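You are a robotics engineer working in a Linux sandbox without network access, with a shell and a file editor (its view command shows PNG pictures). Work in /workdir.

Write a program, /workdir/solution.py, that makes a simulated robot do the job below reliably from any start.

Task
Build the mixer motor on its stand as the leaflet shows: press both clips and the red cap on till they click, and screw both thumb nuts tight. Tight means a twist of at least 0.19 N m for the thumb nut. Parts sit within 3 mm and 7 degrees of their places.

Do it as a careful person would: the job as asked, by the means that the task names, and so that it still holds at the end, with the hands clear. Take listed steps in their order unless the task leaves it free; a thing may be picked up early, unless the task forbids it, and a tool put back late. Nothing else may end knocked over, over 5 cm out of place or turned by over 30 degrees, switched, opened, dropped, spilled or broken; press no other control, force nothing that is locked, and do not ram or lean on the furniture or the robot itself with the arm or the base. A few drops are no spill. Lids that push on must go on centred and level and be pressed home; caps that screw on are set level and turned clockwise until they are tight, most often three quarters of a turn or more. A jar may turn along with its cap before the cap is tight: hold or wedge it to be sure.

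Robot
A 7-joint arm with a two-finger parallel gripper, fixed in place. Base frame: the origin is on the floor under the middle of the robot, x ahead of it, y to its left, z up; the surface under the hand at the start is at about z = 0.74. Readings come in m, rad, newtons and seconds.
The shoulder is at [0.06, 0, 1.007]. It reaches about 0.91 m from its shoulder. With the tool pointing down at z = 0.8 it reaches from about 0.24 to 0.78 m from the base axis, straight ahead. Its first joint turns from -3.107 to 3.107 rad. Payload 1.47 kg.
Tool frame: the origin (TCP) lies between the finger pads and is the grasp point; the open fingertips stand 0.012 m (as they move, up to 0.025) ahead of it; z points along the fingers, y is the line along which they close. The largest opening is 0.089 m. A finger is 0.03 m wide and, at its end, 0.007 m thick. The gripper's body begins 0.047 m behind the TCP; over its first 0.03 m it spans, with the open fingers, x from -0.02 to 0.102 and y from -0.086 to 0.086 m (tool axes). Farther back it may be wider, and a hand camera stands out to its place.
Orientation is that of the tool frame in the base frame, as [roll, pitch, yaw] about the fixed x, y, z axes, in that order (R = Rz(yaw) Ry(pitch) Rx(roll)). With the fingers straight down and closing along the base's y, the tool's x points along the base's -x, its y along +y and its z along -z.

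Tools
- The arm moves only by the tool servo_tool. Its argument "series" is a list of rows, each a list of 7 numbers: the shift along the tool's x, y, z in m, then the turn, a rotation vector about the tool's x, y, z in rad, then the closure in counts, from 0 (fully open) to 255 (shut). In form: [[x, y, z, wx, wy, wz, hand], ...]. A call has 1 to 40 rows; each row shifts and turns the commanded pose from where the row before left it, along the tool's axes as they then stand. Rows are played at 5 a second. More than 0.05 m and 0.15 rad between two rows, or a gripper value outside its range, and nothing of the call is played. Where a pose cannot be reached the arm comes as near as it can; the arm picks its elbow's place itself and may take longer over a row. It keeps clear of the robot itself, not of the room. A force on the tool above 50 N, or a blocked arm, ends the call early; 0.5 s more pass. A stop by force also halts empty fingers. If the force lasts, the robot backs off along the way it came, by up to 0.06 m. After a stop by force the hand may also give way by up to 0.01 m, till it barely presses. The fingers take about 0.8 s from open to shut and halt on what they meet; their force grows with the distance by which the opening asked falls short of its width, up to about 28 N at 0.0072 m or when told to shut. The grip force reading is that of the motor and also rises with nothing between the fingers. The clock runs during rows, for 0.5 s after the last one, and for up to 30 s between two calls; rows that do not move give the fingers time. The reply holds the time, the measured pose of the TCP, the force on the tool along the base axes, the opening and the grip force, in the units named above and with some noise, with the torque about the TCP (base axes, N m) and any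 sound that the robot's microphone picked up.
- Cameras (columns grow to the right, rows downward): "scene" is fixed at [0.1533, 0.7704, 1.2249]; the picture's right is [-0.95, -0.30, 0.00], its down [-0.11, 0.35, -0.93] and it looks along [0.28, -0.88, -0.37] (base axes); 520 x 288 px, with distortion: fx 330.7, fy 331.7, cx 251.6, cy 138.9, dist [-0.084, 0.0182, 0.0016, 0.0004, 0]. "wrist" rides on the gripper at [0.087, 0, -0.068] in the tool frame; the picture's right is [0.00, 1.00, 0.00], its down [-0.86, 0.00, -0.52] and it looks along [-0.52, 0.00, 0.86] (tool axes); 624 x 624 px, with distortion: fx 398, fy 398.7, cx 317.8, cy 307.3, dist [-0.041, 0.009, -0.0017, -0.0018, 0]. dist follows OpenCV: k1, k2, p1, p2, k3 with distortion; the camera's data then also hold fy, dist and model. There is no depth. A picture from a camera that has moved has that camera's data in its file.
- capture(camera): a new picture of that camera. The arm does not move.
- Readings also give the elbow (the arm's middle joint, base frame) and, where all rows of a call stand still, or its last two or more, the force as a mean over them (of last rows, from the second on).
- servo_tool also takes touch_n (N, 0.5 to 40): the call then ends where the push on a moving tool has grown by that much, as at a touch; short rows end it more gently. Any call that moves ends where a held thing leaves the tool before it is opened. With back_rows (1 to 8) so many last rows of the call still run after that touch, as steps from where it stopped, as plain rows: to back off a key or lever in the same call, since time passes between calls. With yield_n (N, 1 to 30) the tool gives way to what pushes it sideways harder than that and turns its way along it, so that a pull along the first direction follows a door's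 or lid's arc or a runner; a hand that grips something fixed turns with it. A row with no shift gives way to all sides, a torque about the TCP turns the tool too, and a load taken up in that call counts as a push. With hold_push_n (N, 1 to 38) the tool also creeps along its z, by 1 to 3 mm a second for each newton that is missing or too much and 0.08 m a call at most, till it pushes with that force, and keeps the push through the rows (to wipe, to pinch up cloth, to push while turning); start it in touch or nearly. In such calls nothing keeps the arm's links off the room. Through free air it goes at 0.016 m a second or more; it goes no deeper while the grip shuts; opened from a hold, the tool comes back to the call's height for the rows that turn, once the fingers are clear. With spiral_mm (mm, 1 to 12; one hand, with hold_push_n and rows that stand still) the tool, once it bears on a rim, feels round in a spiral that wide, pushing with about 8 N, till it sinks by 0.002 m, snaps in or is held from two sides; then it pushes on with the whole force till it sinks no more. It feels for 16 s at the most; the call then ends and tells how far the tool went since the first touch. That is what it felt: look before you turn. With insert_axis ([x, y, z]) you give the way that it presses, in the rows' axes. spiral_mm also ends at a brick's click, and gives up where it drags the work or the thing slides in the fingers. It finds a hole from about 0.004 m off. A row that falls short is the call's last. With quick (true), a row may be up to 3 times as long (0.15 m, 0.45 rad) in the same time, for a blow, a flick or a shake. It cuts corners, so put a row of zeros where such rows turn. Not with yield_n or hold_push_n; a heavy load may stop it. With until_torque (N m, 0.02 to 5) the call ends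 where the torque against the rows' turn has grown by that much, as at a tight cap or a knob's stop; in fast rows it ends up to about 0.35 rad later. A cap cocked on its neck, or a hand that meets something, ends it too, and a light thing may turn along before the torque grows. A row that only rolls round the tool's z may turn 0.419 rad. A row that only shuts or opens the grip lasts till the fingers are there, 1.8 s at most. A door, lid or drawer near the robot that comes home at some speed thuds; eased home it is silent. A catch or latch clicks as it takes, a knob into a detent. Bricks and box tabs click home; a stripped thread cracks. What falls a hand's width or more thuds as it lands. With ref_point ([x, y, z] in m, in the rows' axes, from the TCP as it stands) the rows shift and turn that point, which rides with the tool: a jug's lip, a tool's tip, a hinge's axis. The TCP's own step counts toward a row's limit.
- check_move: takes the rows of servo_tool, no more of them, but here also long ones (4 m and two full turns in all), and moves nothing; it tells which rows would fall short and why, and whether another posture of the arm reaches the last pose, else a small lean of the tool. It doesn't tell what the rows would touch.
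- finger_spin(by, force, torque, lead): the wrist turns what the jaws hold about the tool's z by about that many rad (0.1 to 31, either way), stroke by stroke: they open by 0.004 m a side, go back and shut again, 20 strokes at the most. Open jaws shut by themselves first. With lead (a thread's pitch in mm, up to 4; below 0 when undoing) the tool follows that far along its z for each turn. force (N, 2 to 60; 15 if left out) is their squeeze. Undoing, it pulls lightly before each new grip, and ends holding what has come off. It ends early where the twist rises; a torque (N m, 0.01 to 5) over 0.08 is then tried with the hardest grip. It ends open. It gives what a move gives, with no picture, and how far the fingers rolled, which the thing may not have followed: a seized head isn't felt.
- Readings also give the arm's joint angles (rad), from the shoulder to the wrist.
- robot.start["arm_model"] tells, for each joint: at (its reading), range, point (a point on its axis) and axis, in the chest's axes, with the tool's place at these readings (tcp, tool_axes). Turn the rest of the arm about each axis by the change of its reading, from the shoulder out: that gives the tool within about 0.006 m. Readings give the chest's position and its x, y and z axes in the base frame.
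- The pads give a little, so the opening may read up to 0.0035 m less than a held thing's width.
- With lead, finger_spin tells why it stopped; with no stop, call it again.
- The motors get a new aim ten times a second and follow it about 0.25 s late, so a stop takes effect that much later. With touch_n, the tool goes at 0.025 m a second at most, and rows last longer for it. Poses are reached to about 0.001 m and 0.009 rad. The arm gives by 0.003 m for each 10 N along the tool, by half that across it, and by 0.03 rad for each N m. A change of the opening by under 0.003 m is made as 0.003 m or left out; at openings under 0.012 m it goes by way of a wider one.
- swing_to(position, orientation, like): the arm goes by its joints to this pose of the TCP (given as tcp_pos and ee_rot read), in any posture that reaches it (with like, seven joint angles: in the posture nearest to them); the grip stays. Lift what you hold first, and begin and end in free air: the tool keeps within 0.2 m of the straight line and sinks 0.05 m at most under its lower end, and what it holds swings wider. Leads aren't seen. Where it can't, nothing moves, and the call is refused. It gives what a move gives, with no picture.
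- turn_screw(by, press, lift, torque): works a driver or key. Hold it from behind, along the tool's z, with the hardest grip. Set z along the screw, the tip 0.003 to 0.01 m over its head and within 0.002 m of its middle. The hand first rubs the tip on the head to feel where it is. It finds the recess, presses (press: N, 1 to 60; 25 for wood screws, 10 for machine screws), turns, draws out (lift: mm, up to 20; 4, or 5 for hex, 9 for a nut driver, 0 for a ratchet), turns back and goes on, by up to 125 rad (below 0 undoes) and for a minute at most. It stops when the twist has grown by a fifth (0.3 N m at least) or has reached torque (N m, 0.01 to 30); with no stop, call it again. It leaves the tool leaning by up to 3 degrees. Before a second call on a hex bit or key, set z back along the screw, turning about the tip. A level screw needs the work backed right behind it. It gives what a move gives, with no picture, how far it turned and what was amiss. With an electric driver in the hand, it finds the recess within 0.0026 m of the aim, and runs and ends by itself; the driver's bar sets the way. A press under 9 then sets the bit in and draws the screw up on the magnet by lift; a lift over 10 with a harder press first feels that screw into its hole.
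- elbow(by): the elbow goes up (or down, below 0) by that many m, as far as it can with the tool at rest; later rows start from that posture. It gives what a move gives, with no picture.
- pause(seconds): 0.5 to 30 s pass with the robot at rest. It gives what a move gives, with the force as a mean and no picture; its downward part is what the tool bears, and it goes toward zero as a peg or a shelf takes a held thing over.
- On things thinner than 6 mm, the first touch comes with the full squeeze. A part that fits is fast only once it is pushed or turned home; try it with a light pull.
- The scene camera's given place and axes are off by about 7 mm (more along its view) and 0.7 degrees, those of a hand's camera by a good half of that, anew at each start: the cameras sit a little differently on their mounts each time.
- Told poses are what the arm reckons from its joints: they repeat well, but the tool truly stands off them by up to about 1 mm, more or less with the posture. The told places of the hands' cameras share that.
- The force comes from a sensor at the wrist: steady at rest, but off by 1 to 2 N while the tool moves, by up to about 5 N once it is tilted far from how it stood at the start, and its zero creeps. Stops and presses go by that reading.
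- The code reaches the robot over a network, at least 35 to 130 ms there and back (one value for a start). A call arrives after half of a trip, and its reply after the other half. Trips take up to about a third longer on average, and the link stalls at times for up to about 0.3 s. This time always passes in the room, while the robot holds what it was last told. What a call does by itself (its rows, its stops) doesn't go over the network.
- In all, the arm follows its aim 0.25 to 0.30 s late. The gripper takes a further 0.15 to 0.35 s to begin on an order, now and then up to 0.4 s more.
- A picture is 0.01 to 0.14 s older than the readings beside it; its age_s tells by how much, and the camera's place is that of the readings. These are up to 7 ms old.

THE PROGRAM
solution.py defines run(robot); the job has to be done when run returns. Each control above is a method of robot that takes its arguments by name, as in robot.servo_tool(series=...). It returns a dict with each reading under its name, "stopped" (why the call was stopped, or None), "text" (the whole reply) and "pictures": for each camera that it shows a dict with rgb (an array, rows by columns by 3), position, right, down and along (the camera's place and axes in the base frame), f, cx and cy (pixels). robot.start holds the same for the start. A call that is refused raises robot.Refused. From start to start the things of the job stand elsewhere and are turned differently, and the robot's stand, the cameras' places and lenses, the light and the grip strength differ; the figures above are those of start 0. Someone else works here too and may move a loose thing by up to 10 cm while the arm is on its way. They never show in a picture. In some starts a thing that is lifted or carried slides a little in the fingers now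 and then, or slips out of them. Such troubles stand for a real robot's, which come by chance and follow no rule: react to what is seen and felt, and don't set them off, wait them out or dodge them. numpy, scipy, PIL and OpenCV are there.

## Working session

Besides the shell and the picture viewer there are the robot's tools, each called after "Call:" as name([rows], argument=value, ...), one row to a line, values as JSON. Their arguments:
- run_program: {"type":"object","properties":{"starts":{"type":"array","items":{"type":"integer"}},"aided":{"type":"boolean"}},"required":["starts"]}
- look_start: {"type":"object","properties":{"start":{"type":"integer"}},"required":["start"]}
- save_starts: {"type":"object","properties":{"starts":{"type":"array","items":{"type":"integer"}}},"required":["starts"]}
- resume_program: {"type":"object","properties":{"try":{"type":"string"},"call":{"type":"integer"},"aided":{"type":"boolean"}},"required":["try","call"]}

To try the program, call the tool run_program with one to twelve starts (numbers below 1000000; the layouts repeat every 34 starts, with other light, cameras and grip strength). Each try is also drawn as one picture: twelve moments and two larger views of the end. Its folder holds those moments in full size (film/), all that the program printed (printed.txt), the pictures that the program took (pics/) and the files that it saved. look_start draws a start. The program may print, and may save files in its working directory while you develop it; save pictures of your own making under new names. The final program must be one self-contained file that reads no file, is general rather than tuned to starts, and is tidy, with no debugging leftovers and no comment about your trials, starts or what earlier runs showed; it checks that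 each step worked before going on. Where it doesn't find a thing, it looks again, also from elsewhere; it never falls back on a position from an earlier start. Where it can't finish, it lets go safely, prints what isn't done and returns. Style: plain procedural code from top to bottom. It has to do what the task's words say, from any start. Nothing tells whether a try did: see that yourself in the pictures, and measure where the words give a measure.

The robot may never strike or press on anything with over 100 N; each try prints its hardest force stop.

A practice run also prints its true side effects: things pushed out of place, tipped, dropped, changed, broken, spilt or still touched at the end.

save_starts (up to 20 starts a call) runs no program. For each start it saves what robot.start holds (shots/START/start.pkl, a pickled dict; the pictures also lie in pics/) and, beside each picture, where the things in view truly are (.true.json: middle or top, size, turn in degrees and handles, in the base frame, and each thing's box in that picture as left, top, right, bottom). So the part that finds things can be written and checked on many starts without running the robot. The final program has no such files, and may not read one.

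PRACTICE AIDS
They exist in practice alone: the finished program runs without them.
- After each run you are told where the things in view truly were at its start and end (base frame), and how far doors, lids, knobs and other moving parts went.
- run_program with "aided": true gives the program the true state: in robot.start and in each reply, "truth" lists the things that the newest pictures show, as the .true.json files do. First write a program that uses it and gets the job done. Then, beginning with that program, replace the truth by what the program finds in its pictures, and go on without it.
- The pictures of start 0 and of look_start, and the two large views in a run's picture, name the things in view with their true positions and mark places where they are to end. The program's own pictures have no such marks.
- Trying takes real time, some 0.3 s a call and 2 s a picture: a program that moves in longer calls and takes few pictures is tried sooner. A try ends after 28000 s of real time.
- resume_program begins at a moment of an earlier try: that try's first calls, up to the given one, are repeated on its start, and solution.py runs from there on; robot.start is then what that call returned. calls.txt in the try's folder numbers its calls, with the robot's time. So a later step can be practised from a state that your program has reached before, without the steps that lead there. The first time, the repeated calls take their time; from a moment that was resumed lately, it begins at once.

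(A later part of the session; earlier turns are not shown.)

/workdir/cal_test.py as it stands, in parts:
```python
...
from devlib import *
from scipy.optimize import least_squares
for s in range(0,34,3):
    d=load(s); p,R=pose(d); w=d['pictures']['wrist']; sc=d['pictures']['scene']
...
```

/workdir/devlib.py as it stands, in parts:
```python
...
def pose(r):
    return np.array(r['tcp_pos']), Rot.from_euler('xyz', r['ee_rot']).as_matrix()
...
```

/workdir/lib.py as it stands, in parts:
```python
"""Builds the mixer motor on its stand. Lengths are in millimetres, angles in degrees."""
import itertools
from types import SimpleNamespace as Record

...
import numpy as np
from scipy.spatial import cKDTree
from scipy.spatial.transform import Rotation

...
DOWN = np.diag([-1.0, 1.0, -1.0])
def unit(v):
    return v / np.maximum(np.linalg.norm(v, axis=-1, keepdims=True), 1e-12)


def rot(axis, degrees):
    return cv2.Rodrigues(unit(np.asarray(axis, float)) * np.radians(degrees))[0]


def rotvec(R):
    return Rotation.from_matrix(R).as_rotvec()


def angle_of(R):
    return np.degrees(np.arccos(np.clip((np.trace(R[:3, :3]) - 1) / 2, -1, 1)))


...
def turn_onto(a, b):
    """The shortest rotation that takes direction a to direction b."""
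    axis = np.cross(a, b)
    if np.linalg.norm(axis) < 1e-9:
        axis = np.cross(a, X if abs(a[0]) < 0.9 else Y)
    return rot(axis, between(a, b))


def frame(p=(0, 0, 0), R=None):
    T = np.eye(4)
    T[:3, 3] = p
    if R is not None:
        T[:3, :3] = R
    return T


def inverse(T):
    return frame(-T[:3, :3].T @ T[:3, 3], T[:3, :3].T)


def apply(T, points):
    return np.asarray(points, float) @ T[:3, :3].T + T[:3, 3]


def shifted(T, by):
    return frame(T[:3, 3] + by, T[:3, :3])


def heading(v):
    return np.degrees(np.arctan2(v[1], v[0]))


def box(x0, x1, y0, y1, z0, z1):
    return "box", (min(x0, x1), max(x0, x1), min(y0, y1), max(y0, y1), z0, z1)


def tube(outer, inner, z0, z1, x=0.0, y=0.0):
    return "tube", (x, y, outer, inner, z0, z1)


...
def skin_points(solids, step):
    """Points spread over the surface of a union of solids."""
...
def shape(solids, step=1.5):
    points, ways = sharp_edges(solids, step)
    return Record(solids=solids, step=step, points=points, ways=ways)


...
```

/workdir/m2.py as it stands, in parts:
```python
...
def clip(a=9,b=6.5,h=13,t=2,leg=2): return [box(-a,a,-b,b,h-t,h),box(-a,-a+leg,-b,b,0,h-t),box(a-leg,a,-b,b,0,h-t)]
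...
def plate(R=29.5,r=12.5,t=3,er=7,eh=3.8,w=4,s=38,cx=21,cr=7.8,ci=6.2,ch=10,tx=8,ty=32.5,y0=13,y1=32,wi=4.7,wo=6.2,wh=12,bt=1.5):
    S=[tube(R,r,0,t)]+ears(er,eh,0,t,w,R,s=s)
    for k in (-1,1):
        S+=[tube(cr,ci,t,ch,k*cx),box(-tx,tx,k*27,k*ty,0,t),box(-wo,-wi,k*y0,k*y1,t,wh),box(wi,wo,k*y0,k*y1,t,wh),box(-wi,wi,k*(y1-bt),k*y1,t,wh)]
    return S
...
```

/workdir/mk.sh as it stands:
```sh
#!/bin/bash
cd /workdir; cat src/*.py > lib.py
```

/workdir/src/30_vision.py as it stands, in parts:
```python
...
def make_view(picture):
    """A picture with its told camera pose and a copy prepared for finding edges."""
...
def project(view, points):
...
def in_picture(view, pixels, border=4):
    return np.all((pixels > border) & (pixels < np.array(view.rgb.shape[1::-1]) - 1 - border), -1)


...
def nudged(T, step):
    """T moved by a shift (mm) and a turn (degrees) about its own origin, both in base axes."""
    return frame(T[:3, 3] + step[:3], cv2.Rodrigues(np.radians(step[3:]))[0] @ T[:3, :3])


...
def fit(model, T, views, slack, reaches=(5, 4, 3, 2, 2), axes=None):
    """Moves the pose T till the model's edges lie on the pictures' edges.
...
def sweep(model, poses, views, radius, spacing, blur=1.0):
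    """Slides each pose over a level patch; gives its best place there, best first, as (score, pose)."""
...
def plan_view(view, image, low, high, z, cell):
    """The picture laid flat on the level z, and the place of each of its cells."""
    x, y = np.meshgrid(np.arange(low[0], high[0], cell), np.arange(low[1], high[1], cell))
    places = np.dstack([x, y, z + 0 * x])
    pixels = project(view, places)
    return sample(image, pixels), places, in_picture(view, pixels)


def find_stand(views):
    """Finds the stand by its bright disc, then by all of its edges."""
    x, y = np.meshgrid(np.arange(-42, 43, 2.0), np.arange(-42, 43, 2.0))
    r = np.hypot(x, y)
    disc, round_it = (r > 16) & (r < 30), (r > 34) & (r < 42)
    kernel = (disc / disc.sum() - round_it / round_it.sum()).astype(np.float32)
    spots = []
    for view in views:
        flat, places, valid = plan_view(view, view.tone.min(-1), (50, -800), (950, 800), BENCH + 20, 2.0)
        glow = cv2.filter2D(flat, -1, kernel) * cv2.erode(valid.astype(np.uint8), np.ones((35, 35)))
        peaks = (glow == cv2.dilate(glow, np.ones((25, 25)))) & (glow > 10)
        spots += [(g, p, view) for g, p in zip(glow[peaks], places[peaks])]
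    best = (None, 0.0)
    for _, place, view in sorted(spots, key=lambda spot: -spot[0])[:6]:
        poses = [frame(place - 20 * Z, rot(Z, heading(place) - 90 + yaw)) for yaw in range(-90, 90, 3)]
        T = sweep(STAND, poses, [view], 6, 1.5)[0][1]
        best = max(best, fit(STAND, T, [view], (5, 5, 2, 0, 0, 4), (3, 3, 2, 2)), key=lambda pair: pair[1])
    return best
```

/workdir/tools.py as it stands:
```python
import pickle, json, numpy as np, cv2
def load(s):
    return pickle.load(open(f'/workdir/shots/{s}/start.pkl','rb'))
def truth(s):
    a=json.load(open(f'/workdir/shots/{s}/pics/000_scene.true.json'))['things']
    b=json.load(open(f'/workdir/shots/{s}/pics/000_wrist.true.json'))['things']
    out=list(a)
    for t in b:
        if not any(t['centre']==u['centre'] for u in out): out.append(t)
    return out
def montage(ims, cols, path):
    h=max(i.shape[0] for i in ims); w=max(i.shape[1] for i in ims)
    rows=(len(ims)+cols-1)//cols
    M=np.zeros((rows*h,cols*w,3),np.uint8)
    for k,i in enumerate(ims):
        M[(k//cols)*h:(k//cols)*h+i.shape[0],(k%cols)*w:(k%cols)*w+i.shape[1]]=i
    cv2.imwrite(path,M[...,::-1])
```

View /workdir/tmp/a.png

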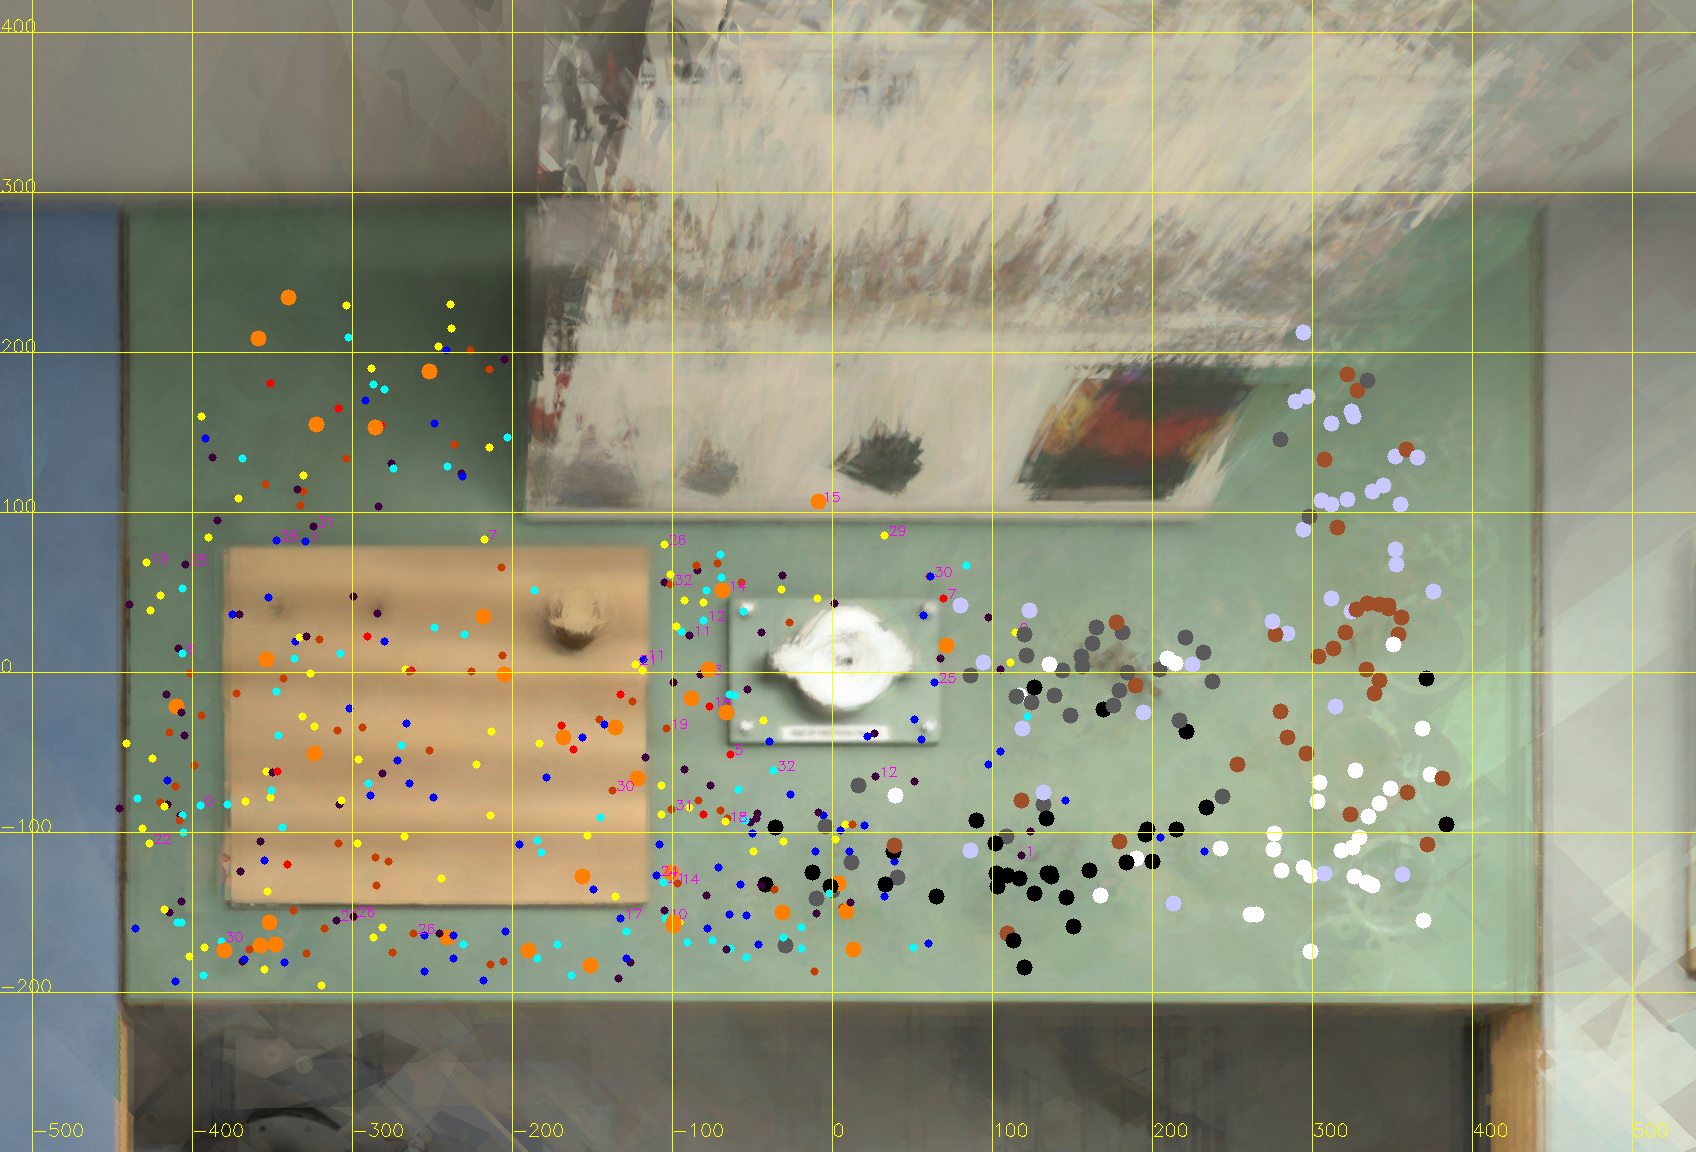

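```bash
cd /workdir
cat > src/20_models.py <<'EOF'
# ---------------------------------------------------------------- shapes of the fixtures, the hand and the parts
# Bench axes: the origin is on the mat under the stand's middle, x runs through the studs, y toward the leaflet.

MAT_HEIGHT = 740.0
STUD, STUD_TOP = 38.0, 146.5
SIDES = (-1, 1)

STAND = shape(
    [box(-65, 65, -45, 45, 0, 4.5), tube(32, 14, 4.5, 20), tube(14, 5.4, 4.5, 14.5)]
    + [s for k in SIDES for s in (box(k * 29, k * 46, -8, 8, 4.5, 20), tube(2.9, 0, 20, STUD_TOP, k * STUD))]
    + [tube(4.3, 0, 4.5, 8.3, i * 56, j * 36) for i in SIDES for j in SIDES], 2.5)
BOARD = shape([box(-130, 130, -110, 110, 0, 9), tube(17, 5.3, 9, 27, 85, 65),
               tube(2.5, 0, 9, 19, -105, 70), tube(2.5, 0, 9, 19, -45, 70)], 4)
LEAFLET = shape([box(-210, 210, 0, 328, -3, 0)], 6)
LEAFLET_SLOPE = 54.0
BOARD_NEAR = frame((-245, -35, 0))
LEAFLET_NEAR = frame((25, 97, 1), rot(X, LEAFLET_SLOPE))
MAT_LOW, MAT_HIGH = np.array([-440.0, -205.0]), np.array([440.0, 292.0])

BODY = [box(-22, 22, -50, 50, -75, -47), box(-31, 31, -51, 51, -115, -75), box(-38, 38, -48, 48, -152, -115),
        box(-56, -28, -18, 18, -124, -78), box(68, 107, -15, 15, -100, -63), box(30, 75, -7, 7, -130, -88),
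        tube(39, 0, -200, -150), box(-11, 11, -57, -35, -181, -158)]


def tip_ahead(opening):
    """How far the fingertips stand ahead of the TCP; they swing on 55 mm links."""
    return np.sqrt(55 ** 2 - (opening / 2 - 9) ** 2) - 29.9


def fingers(opening):
    y, z = opening / 2, tip_ahead(opening)
    return [s for k in SIDES for s in (box(-15, 15, k * y, k * (y + 6.5), z - 19, z),
                                       box(-15.5, 15.5, k * y, k * (y + 11.5), z - 42, z - 19))]


def linkage(opening):
    y, z = opening / 2, tip_ahead(opening)
    swing = np.arcsin((y - 9) / 55) + 0.515
    corner_y, corner_z = 36 + 54.4 * np.sin(swing), 54.4 * np.cos(swing) - 91
    return [s for k in SIDES for s in (box(-16, 16, k * y, k * (y + 22), z - 53, z - 39),
                                       box(-16, 16, k * (y + 5), k * (y + 34), z - 70, z - 49),
                                       box(-8, 8, k * 35, k * corner_y, corner_z - 20, corner_z + 14))]


def ears(z0, z1, bore):
    return [s for k in SIDES for s in (tube(7, bore, z0, z1, k * STUD), box(k * 28.5, k * 32, -4, 4, z0, z1))]


EOF
cat > src/40_arm.py <<'EOF'
# ---------------------------------------------------------------- the arm's kinematics

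def forward(job, joints):
    """The tool's pose on the bench, the Jacobian, and a point and the direction of each joint's axis."""
    arm, T = job.arm, job.from_base @ job.arm.chest
    points, axes = np.zeros((7, 3)), np.zeros((7, 3))
    for i in range(7):
        points[i], axes[i] = T[:3, :3] @ arm.points[i] + T[:3, 3], T[:3, :3] @ arm.axes[i]
        R = cv2.Rodrigues(arm.axes[i] * (joints[i] - arm.at[i]))[0]
        T = T @ frame(arm.points[i] - R @ arm.points[i], R)
    T = T @ arm.tool
    return T, np.vstack([np.cross(axes, T[:3, 3] - points).T, 250 * axes.T]), points, axes


def posture(job, T):
    """Joint angles with the elbow up that put the tool at T, or None if it is out of comfortable reach."""
    based = inverse(job.from_base) @ T
    out = based[:3, 3] - 245 * based[:3, 2] - job.arm.chest[:3, 3] - job.arm.points[1]
    if np.linalg.norm(out) > 735:
        return None
    upright = turn_onto(based[:3, 2], -Z) @ based[:3, :3]
    roll = (heading(out) - heading(upright[:, 0]) + 180) % 360 - 180
    joints = np.array([np.radians(heading(out)), 0.3, 0, 1.9, 0, 0.9, np.radians(roll)])
    low, high = job.arm.limits.T + [[0.12], [-0.12]]
    low[[3, 4, 6]], high[[3, 4, 6]] = (0.5, -1.9, -2.8), (2.98, 1.9, 2.8)
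    for _ in range(30):
        now, J, _, _ = forward(job, joints)
        error = np.r_[T[:3, 3] - now[:3, 3], 250 * cv2.Rodrigues(T[:3, :3] @ now[:3, :3].T)[0][:, 0]]
        if np.linalg.norm(error) < 0.5:
            return joints
        J[:, 2] = 0
        step = np.linalg.solve(J.T @ J + 200 * np.eye(7), J.T @ error)
        joints = np.clip(joints + step * min(1, 0.5 / np.abs(step).max()), low, high)
    return None


def forearm_points(job, joints):
    """Middles of the balls, FOREARM in radius, that enclose the wrist and the forearm."""
    T, _, points, axes = forward(job, joints)
    wrist, flange = points[5], apply(T, (0, 0, -215))
    return np.array([flange, (flange + wrist) / 2, wrist + 25 * axes[5], wrist - 25 * axes[5]]
                    + [wrist - length * axes[4] for length in (50, 100, 170, 250)])


# ---------------------------------------------------------------- the map of what stands on the bench

MAP_LOW, MAP_SIZE = np.array([-700.0, -420.0]), (1400, 760)
FOREARM = 56


@functools.lru_cache(None)
def outer_points(solids, step):
    return skin_points(solids, step)


@functools.lru_cache(None)
def hand_points(opening):
    """Points on the fingers, and on the rest of the hand."""
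    pads = skin_points(fingers(opening), 2.5)
    return pads.astype(np.float32), np.vstack([skin_points(linkage(opening), 5), outer_points(tuple(BODY), 6)]).astype(np.float32)


def add_to_map(heights, solids, T):
    P = apply(T, outer_points(tuple(solids), 1.0))
    at = np.rint(P[:, :2] - MAP_LOW).astype(int).clip(0, np.array(MAP_SIZE) - 1)
    np.maximum.at(heights, (at[:, 0], at[:, 1]), P[:, 2].astype(np.float32))


def fixture_map(job):
    """Heights, in cells of 1 mm, of the stand, the board, the leaflet, the wall and the next benches."""
    heights = np.zeros(MAP_SIZE, np.float32)
    for model, T in ((STAND, np.eye(4)), (BOARD, job.board), (LEAFLET, job.leaflet)):
        add_to_map(heights, model.solids, T)
    heights = cv2.morphologyEx(heights, cv2.MORPH_CLOSE, np.ones((3, 3)))
    x, y = MAP_LOW[0] + np.arange(MAP_SIZE[0]), MAP_LOW[1] + np.arange(MAP_SIZE[1])
    heights[np.ix_(np.abs(x) > MAT_HIGH[0] + 70, y > MAT_LOW[1])] = 90
    heights[np.ix_(np.abs(x) > MAT_HIGH[0] + 70, y > 90)] = 280
    heights[:, y > MAT_HIGH[1]] = 2000
    return heights


def widened(heights, by):
    """The map with everything grown sideways."""
    if by > 12:
        coarse = widened(cv2.dilate(heights, np.ones((5, 5)))[2::5, 2::5], round(by / 5))
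        return np.repeat(np.repeat(coarse, 5, 0), 5, 1)
    return cv2.dilate(heights, cv2.getStructuringElement(cv2.MORPH_ELLIPSE, (2 * by + 1, 2 * by + 1)))


def obstacles(job, without=(), extra=()):
    """A map of everything but the given parts; called with a margin, it gives the map grown by that."""
    heights = job.fixtures.copy()
    for solids, T in [(p.kind.model.solids, p.pose) for p in job.parts
                      if p.pose is not None and not any(p is q for q in without)] + list(extra):
        add_to_map(heights, solids, T)
    return functools.lru_cache(None)(functools.partial(widened, heights))


def height_over(heights, points):
    """The least height of the points over the map (along the last axis but one)."""
    i = (points[..., 0] - (MAP_LOW[0] - 0.5)).astype(np.int32).clip(0, MAP_SIZE[0] - 1)
    j = (points[..., 1] - (MAP_LOW[1] - 0.5)).astype(np.int32).clip(0, MAP_SIZE[1] - 1)
    return (points[..., 2] - heights[i, j]).min(-1)


def arm_room(job, ground, joints):
    return height_over(ground(FOREARM), forearm_points(job, joints)) - FOREARM


# ---------------------------------------------------------------- moving

def give_up(why):
    """Breaks off the present attempt."""
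    raise RuntimeError(why)


def note(job, reply):
    job.reply = reply
    if "tcp_pos" in reply:
        R = Rotation.from_euler("xyz", reply["ee_rot"]).as_matrix()
        job.tool = job.from_base @ frame(np.array(reply["tcp_pos"]) * 1000, R)
        job.opening = reply["grip_width"] * 1000
        job.joints = np.array(reply["joint angles"])
    return reply


def counts_for(opening):
    return int(np.clip(round(255 - opening * 2.85), 0, 255))


def rows_to(job, start, goal, stride):
    turn = rotvec(start[:3, :3].T @ goal[:3, :3])
    shift = goal[:3, 3] - start[:3, 3]
    n = int(max(np.linalg.norm(shift) / stride, np.linalg.norm(turn) / 0.14)) + 1
    return [[*((start[:3, :3] @ cv2.Rodrigues(turn * i / n)[0]).T @ shift / n / 1000).tolist(),
             *(turn / n).tolist(), job.closure] for i in range(n)]


def glide(job, *goals, stride=45.0, settle=0, **options):
    """Moves the tool through the goals on straight lines. Tells whether it got there without a stop."""
    rows = [row for start, goal in zip((job.aim,) + goals, goals) for row in rows_to(job, start, goal, stride)]
    rows += [[0.0] * 6 + [job.closure]] * settle
    for first in range(0, len(rows), 40):
        if note(job, job.robot.servo_tool(series=rows[first:first + 40], **options))["stopped"]:
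            line = unit(goals[-1][:3, 3] - job.aim[:3, 3])
            on_line = shifted(job.aim, line * (line @ (job.tool[:3, 3] - job.aim[:3, 3])))
            near = np.linalg.norm(on_line[:3, 3] - job.tool[:3, 3]) < 2 and angle_of(inverse(on_line) @ job.tool) < 1
            job.aim = on_line if near else job.tool
            return False
    job.aim = goals[-1]
    return True


def set_fingers(job, opening):
    job.closure = counts_for(opening)
    note(job, job.robot.servo_tool(series=[[0.0] * 6 + [job.closure]]))


def swing(job, T, joints):
    based = inverse(job.from_base) @ T
    try:
        reply = job.robot.swing_to(position=(based[:3, 3] / 1000).tolist(), like=joints.tolist(),
                                   orientation=Rotation.from_matrix(based[:3, :3]).as_euler("xyz").tolist())
    except job.robot.Refused as refusal:
        give_up(f"a swing was refused: {refusal}")
    job.aim = job.tool if note(job, reply)["stopped"] else T
    if reply["stopped"]:
        give_up(f"a swing was stopped: {reply['stopped']}")


def raised(job, T, z):
    """T lifted to the height z, and drawn toward the shoulder as far as it takes to stay in reach."""
    inward = unit((apply(job.from_base @ job.arm.chest, job.arm.points[1]) - T[:3, 3]) * (1, 1, 0))
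    for pull in (0, 10, 20, 35, 55, 80, -20, -50):
        high = shifted(T, max(z - T[2, 3], 0) * Z + pull * inward)
        joints = posture(job, high)
        if joints is not None:
            return high, joints
    return None, None


def load_points(job):
    """Points on the hand and on what it holds, in the tool's axes."""
    points = [p[::3] for opening in (job.opening, (255 - job.closure) / 2.85) for p in hand_points(round(opening))]
    if job.held:
        points.append(apply(job.in_hand, outer_points(tuple(job.held.kind.model.solids), 4)))
    return np.vstack(points)


def travel(job, goal):
    """Brings the tool to a pose in free air: up, across by the joints, and down."""
    ground, points = obstacles(job, [job.held]), load_points(job)
    tallest = max([p.kind.top for p in job.parts if not p.fitted and p is not job.held] + [40])

    def room(T):
        return height_over(ground(10), apply(T, points)) - 12

    if angle_of(inverse(job.aim) @ goal) < 1 and np.linalg.norm(goal[:3, 3] - job.aim[:3, 3]) < 170:
        line = [shifted(job.aim, f * (goal[:3, 3] - job.aim[:3, 3])) for f in np.linspace(0, 1, 12)]
        if min(map(room, line)) > 0:
            return glide(job, goal) or give_up(job.reply["stopped"])
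    over = [tallest + 15 - (points @ T[2, :3]).min() for T in (job.aim, goal)]
    for z in range(0, 480, 20):
        high, joints = raised(job, goal, max(z, over[1]))
        start, first = raised(job, job.aim, max(z, over[0]))
        if start is None or start[2, 3] < job.aim[2, 3] + 0.1:
            start, first = shifted(job.aim, max(max(z, over[0]) - job.aim[2, 3], 0) * Z), job.joints
        if high is None:
            continue
        way = np.linspace(first, joints, 6 + int(np.abs(joints - first).max() * 14))
        if all(room(forward(job, q)[0]) > 0 and arm_room(job, ground, q) > 5 for q in way):
            break
    else:
        give_up("no free way for the arm")
    if np.linalg.norm(start[:3, 3] - job.aim[:3, 3]) > 0.1:
        glide(job, start) or give_up(job.reply["stopped"])
    swing(job, high, joints)
    if np.linalg.norm(goal[:3, 3] - high[:3, 3]) > 0.1:
        glide(job, goal) or give_up(job.reply["stopped"])


EOF
cat > src/50_look.py <<'EOF'
# ---------------------------------------------------------------- looking at the bench

def place_view(job, view):
    """Sets the camera's pose on the bench, and where the hand hides the view."""
    view.pose = job.from_base @ view.told @ job.mount_error
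    view.tool = job.from_base @ view.told @ inverse(job.mount)
    view.blockers = [(fingers(view.opening - 0.6) + linkage(view.opening) + BODY[:1], view.tool)]
    return view


def look(job):
    view = make_view(job.robot.capture(camera="wrist")["pictures"]["wrist"])
    view.opening = job.opening
    job.mounts.append(inverse(job.tool) @ job.from_base @ view.told)
    if not job.calibrated:
        job.mount = frame(np.mean(job.mounts, 0)[:3, 3], Rotation.from_matrix(np.array(job.mounts)[:, :3, :3]).mean().as_matrix())
    return place_view(job, view)


def shoulder_way(job, point):
    """The level direction from the shoulder to a point."""
    return unit((point - apply(job.from_base @ job.arm.chest, job.arm.points[1])) * (1, 1, 0))


def view_pose(job, target, distance, facing, lean):
    """The tool's pose that has the target in the middle of the picture.

    The camera stands off the tool toward the heading `facing`; lean swings the fingers that way.
    """
    R = rot(Z, facing + 180) @ rot(Y, lean) @ DOWN
    return frame(target - R @ (job.mount[:3, 3] + distance * job.mount[:3, 2]), R)


def look_at(job, target, distance, turns=(0,), leans=(31,)):
    """Takes a picture of the target from the first of these poses that is free and in reach."""
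    ground, points = obstacles(job, [job.held]), load_points(job)
    outward = heading(shoulder_way(job, target))
    for farther, lean, turn in itertools.product((0, 40, 90), leans, turns):
        T = view_pose(job, target, distance + farther, outward + turn, lean)
        joints = posture(job, T)
        if joints is not None and arm_room(job, ground, joints) > 10 and height_over(ground(10), apply(T, points)) > 20:
            travel(job, T)
            return [look(job)]
    return []


def rebase(job, T, views):
    """Makes the pose T the origin of the bench axes."""
    back = inverse(T)
    job.from_base, job.aim, job.tool = back @ job.from_base, back @ job.aim, back @ job.tool
    for view in views:
        place_view(job, view)


def locate_stand(job):
    """Looks down on the bench from high up, ever farther to the sides, till the stand is found."""
    shoulder = apply(job.from_base @ job.arm.chest, job.arm.points[1]) * (1, 1, 0)
    ahead = heading(job.tool[:3, 3] - shoulder)
    glide(job, shifted(job.aim, max(390 - job.aim[2, 3], 0) * Z))
    for height, aside in itertools.product((500, 440), (0, -40, 40, -80, 80)):
        T = view_pose(job, shoulder + 500 * rot(Z, ahead + aside) @ X, height, ahead + aside, 31)
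        swing(job, T, posture(job, T))
        view = look(job)
        stand, match = find_stand(view, shoulder)
        if match > 0.45:
            rebase(job, stand, [view])
            return view
    give_up("the stand was not found")


def calibrate(job, views):
    """Finds how the wrist camera truly sits, together with the stand's place, from views of the stand."""
    seen = []
    for view in views:
        if in_picture(view, project(view, (0, 0, 20)), 60):
            T = sweep(STAND, [frame(R=rot(Z, yaw)) for yaw in (-2, 0, 2)], [view], 12, 1.0)[0][1]
            T, match = fit(STAND, T, [view], (5, 5, 4, 1, 1, 2), (4, 3, 2, 2))
            if match > 0.4:
                seen.append((view, apply(inverse(job.from_base) @ T, STAND.points[::12]), T))
    if len(seen) < 3:
        give_up("too few good views of the stand")
    pixels = [project(view, apply(job.from_base, points)) for view, points, _ in seen]

    def misses(x):
        error, stand = nudged(np.eye(4), x[:6]), nudged(np.eye(4), np.r_[x[6:9], 0, 0, x[9]])
        out = [x / (4, 4, 4, 0.5, 0.5, 0.5, 30, 30, 0.7, 5) * 3]
        for (view, _, _), wanted in zip(seen, pixels):
            view.pose = job.from_base @ view.told @ error
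            out.append((project(view, apply(stand, STAND.points[::12])) - wanted).ravel())
        return np.concatenate(out)

    x = least_squares(misses, np.zeros(10), loss="soft_l1").x
    job.mount_error, job.calibrated = nudged(np.eye(4), x[:6]), True
    rebase(job, nudged(np.eye(4), np.r_[x[6:9], 0, 0, x[9]]), views)


def stand_views(job):
    return [view for turns, lean in (((0,), 0), ((115, 95), 5), ((-115, -95), 5))
            for view in look_at(job, 50 * Z, 250, turns, (lean, 15))]


def bench_views(job):
    """Pictures straight down that cover the mat."""
    spots = [(-300, -100), (-300, 130), (0, 40), (300, 110), (280, -100), (0, -120)]
    return [view for x, y in spots for view in look_at(job, np.array([x, y, 0.0]), 300, (0, 25, -25), (31, 42, 20))]


def begin(robot):
    model = robot.start["arm_model"]
    chest = frame(np.array(robot.start["chest position"]) * 1000)
    arm = Record(chest=chest, at=np.array(model["at"]), limits=np.array(model["range"]),
                 points=np.array(model["point"]) * 1000, axes=unit(np.array(model["axis"])),
                 tool=frame(np.array(model["tcp"]) * 1000,
                            Rotation.from_matrix(np.array(model["tool_axes"]).T).as_matrix()))
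    job = Record(robot=robot, arm=arm, from_base=frame(-MAT_HEIGHT * Z), closure=0, held=None, parts=[],
                 board=BOARD_NEAR, leaflet=LEAFLET_NEAR, mount_error=np.eye(4), calibrated=False)
    note(job, robot.start)
    job.aim = job.tool
    job.mount = inverse(job.tool) @ job.from_base @ make_view(robot.start["pictures"]["wrist"]).told
    job.mounts = [job.mount]
    job.fixtures = fixture_map(job)
    return job


EOF
python3 - <<'EOF'
import re
p='/workdir/src/30_vision.py'; s=open(p).read()
s=s.replace("def find_stand(views):","def find_stand(view, shoulder):")
a=s.index("    spots = []\n"); 
s=s[:a]+'''    below = view.pose[:2, 3]
    flat, places, valid = plan_view(view, view.tone.min(-1), below - 500, below + 500, 20, 2.0)
    glow = cv2.filter2D(flat, -1, kernel) * cv2.erode(valid.astype(np.uint8), np.ones((45, 45)))
    peaks = (glow == cv2.dilate(glow, np.ones((25, 25)))) & (glow > 10)
    best = (None, 0.0)
    for place in places[peaks][np.argsort(-glow[peaks])[:6]]:
        poses = [frame(place - 20 * Z, rot(Z, heading(place - shoulder) - 90 + yaw)) for yaw in range(-90, 90, 3)]
        T = sweep(STAND, poses, [view], 6, 1.5)[0][1]
        best = max(best, fit(STAND, T, [view], (5, 5, 2, 0, 0, 4), (3, 3, 2, 2)), key=lambda pair: pair[1])
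    return best


'''
open(p,'w').write(s)
p='/workdir/src/10_geometry.py'; s=open(p).read()
s=s.replace("import itertools\n","import functools\nimport itertools\n").replace("from scipy.spatial import cKDTree\n","from scipy.optimize import least_squares\n")
open(p,'w').write(s)
EOF
./mk.sh
cat > dev.py <<'EOF'
"""development wrapper: logs calls, keeps pictures"""
import pickle, time, numpy as np, cv2
class Wrap:
    def __init__(s,robot,verbose=True):
        s.r=robot; s.Refused=robot.Refused; s.start=robot.start; s.n=0; s.t0=time.time(); s.verbose=verbose; s.npic=0
    def __getattr__(s,name):
        f=getattr(s.r,name)
        def call(**k):
            s.n+=1
            r=f(**k)
            if s.verbose and name!='capture':
                x={a:b for a,b in r.items() if a not in ('stopped','text','time_s','tcp_pos','ee_rot','contact_force','moment','grip_width','grasp_force','joint angles','elbow',"joints allow a turn about the tool's z of",'chest position','chest axes','truth','pictures')}
                o={a:b for a,b in k.items() if a not in('series','like','position','orientation')}
                print(f"   [{s.n}] {name} {len(k.get('series',[])) or ''} {o or ''} t={r.get('time_s')} rt={time.time()-s.t0:.0f} p={r.get('tcp_pos')} F={r.get('contact_force')} w={r.get('grip_width')} g={r.get('grasp_force')} q={r.get('joint angles')}",x or '',flush=True)
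            elif s.verbose: print(f"   [{s.n}] capture",flush=True)
            return r
        return call
def slim(v):
    d={k:x for k,x in vars(v).items() if k not in('tone','rgb','classes','fields')}; d['png']=cv2.imencode('.png',v.rgb)[1]; return d
def fat(d):
    from types import SimpleNamespace
    d=dict(d); rgb=cv2.imdecode(d.pop('png'),1)
    return SimpleNamespace(rgb=rgb,tone=cv2.GaussianBlur(np.sqrt(rgb.astype(np.float32)+12)*20,(0,0),0.7),**d)
def state(job): return {k:v for k,v in vars(job).items() if k not in('robot','fixtures','reply')}
EOF
cat > solution.py <<'EOF'
import sys; sys.path.insert(0,'/workdir')
from lib import *
import dev, pickle
def run(robot):
    job=begin(dev.Wrap(robot))
    V=[locate_stand(job)]
    print('stand',inverse(job.from_base)[:3,3])
    V+=stand_views(job)
    V+=bench_views(job)
    try:
        calibrate(job,V)
    finally:
        pickle.dump((dev.state(job),[dev.slim(v) for v in V]),open('survey.pkl','wb'))
    print('\n'*3+'.'*3000)
EOF
python3 -c "
from lib import *
from tools import *
import time
ST=pickle.load(open('tmp/ST.pkl','rb'))
for s in (0,2,3,8,11,16,17,22,31):
    r=Record(start=load(s)); job=begin(r); rebase(job,shifted(ST[s],-740*Z),[])
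    t=time.time(); o=[]
    for x,y in [(-300, -100), (-300, 130), (0, 40), (300, 110), (280, -100), (0, -120)]:
        p=np.array([x,y,0.]); q=posture(job,view_pose(job,p,300,heading(shoulder_way(job,p)),31)); o.append(None if q is None else q[[3,5]].round(1).tolist())
    for turn in (0,115,-115):
        p=50*Z; q=posture(job,view_pose(job,p,250,heading(shoulder_way(job,p))+turn,5)); o.append(None if q is None else q[[3,6]].round(1).tolist())
    print(s,o,round(time.time()-t,3))
t=time.time(); g=obstacles(job); g(10); g(56); print(time.time()-t,[len(p) for p in hand_points(20)])
"
```

```text
0 [[2.9, 0.3], [2.1, 0.3], [2.4, 0.2], [1.5, 0.5], [2.2, 0.3], [2.9, 0.3], [1.8, -0.0], [1.8, -2.0], [1.8, 2.0]] 0.009
2 [[2.2, 0.3], [1.4, 0.5], [2.4, 0.2], [2.2, 0.3], [2.9, 0.3], [2.9, 0.3], [1.8, 0.0], [1.8, -2.0], [1.8, 2.0]] 0.008
3 [[2.3, 0.2], [1.7, 0.4], [2.6, 0.2], [2.4, 0.2], None, None, [2.1, -0.0], [2.1, -2.0], [2.1, 2.0]] 0.019
8 [[2.8, 0.3], [2.2, 0.3], [2.8, 0.3], [2.4, 0.2], [3.0, 0.4], None, [2.3, 0.0], [2.4, -2.0], [2.4, 2.0]] 0.018
11 [[2.9, 0.3], [2.1, 0.3], [2.3, 0.2], [1.2, 0.6], [2.1, 0.3], [2.8, 0.2], [1.7, -0.0], [1.7, -2.0], [1.7, 2.0]] 0.008
16 [None, [2.4, 0.2], [2.8, 0.3], [2.2, 0.3], [2.8, 0.2], None, [2.3, 0.0], [2.4, -2.0], [2.4, 2.0]] 0.017
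17 [[2.5, 0.2], [1.6, 0.5], [2.0, 0.3], None, [1.9, 0.4], [2.5, 0.2], [1.2, -0.0], [1.2, -2.0], [1.2, 2.0]] 0.012
22 [None, [2.3, 0.2], [2.5, 0.2], [1.7, 0.4], [2.4, 0.2], None, [2.0, 0.0], [2.0, -2.0], [2.0, 2.0]] 0.017
31 [[2.5, 0.2], [1.6, 0.5], [2.0, 0.3], None, [1.9, 0.3], [2.5, 0.2], [1.2, 0.0], [1.3, -2.0], [1.2, 2.0]] 0.014
0.025341272354125977 [1656, 4098]
```

```bash
cd /workdir && cat mk.sh && wc -l src/* *.py
```

```text
#!/bin/bash
cd /workdir; cat src/*.py > lib.py
  184 src/10_geometry.py
   48 src/20_models.py
  181 src/30_vision.py
  221 src/40_arm.py
  124 src/50_look.py
   40 cal_test.py
   24 dev.py
   73 devlib.py
  758 lib.py
   13 m1.py
   34 m2.py
   21 m3.py
   18 m4.py
   68 measure.py
   14 solution.py
   11 t1.py
   32 t2.py
   17 tools.py
 1881 total
```

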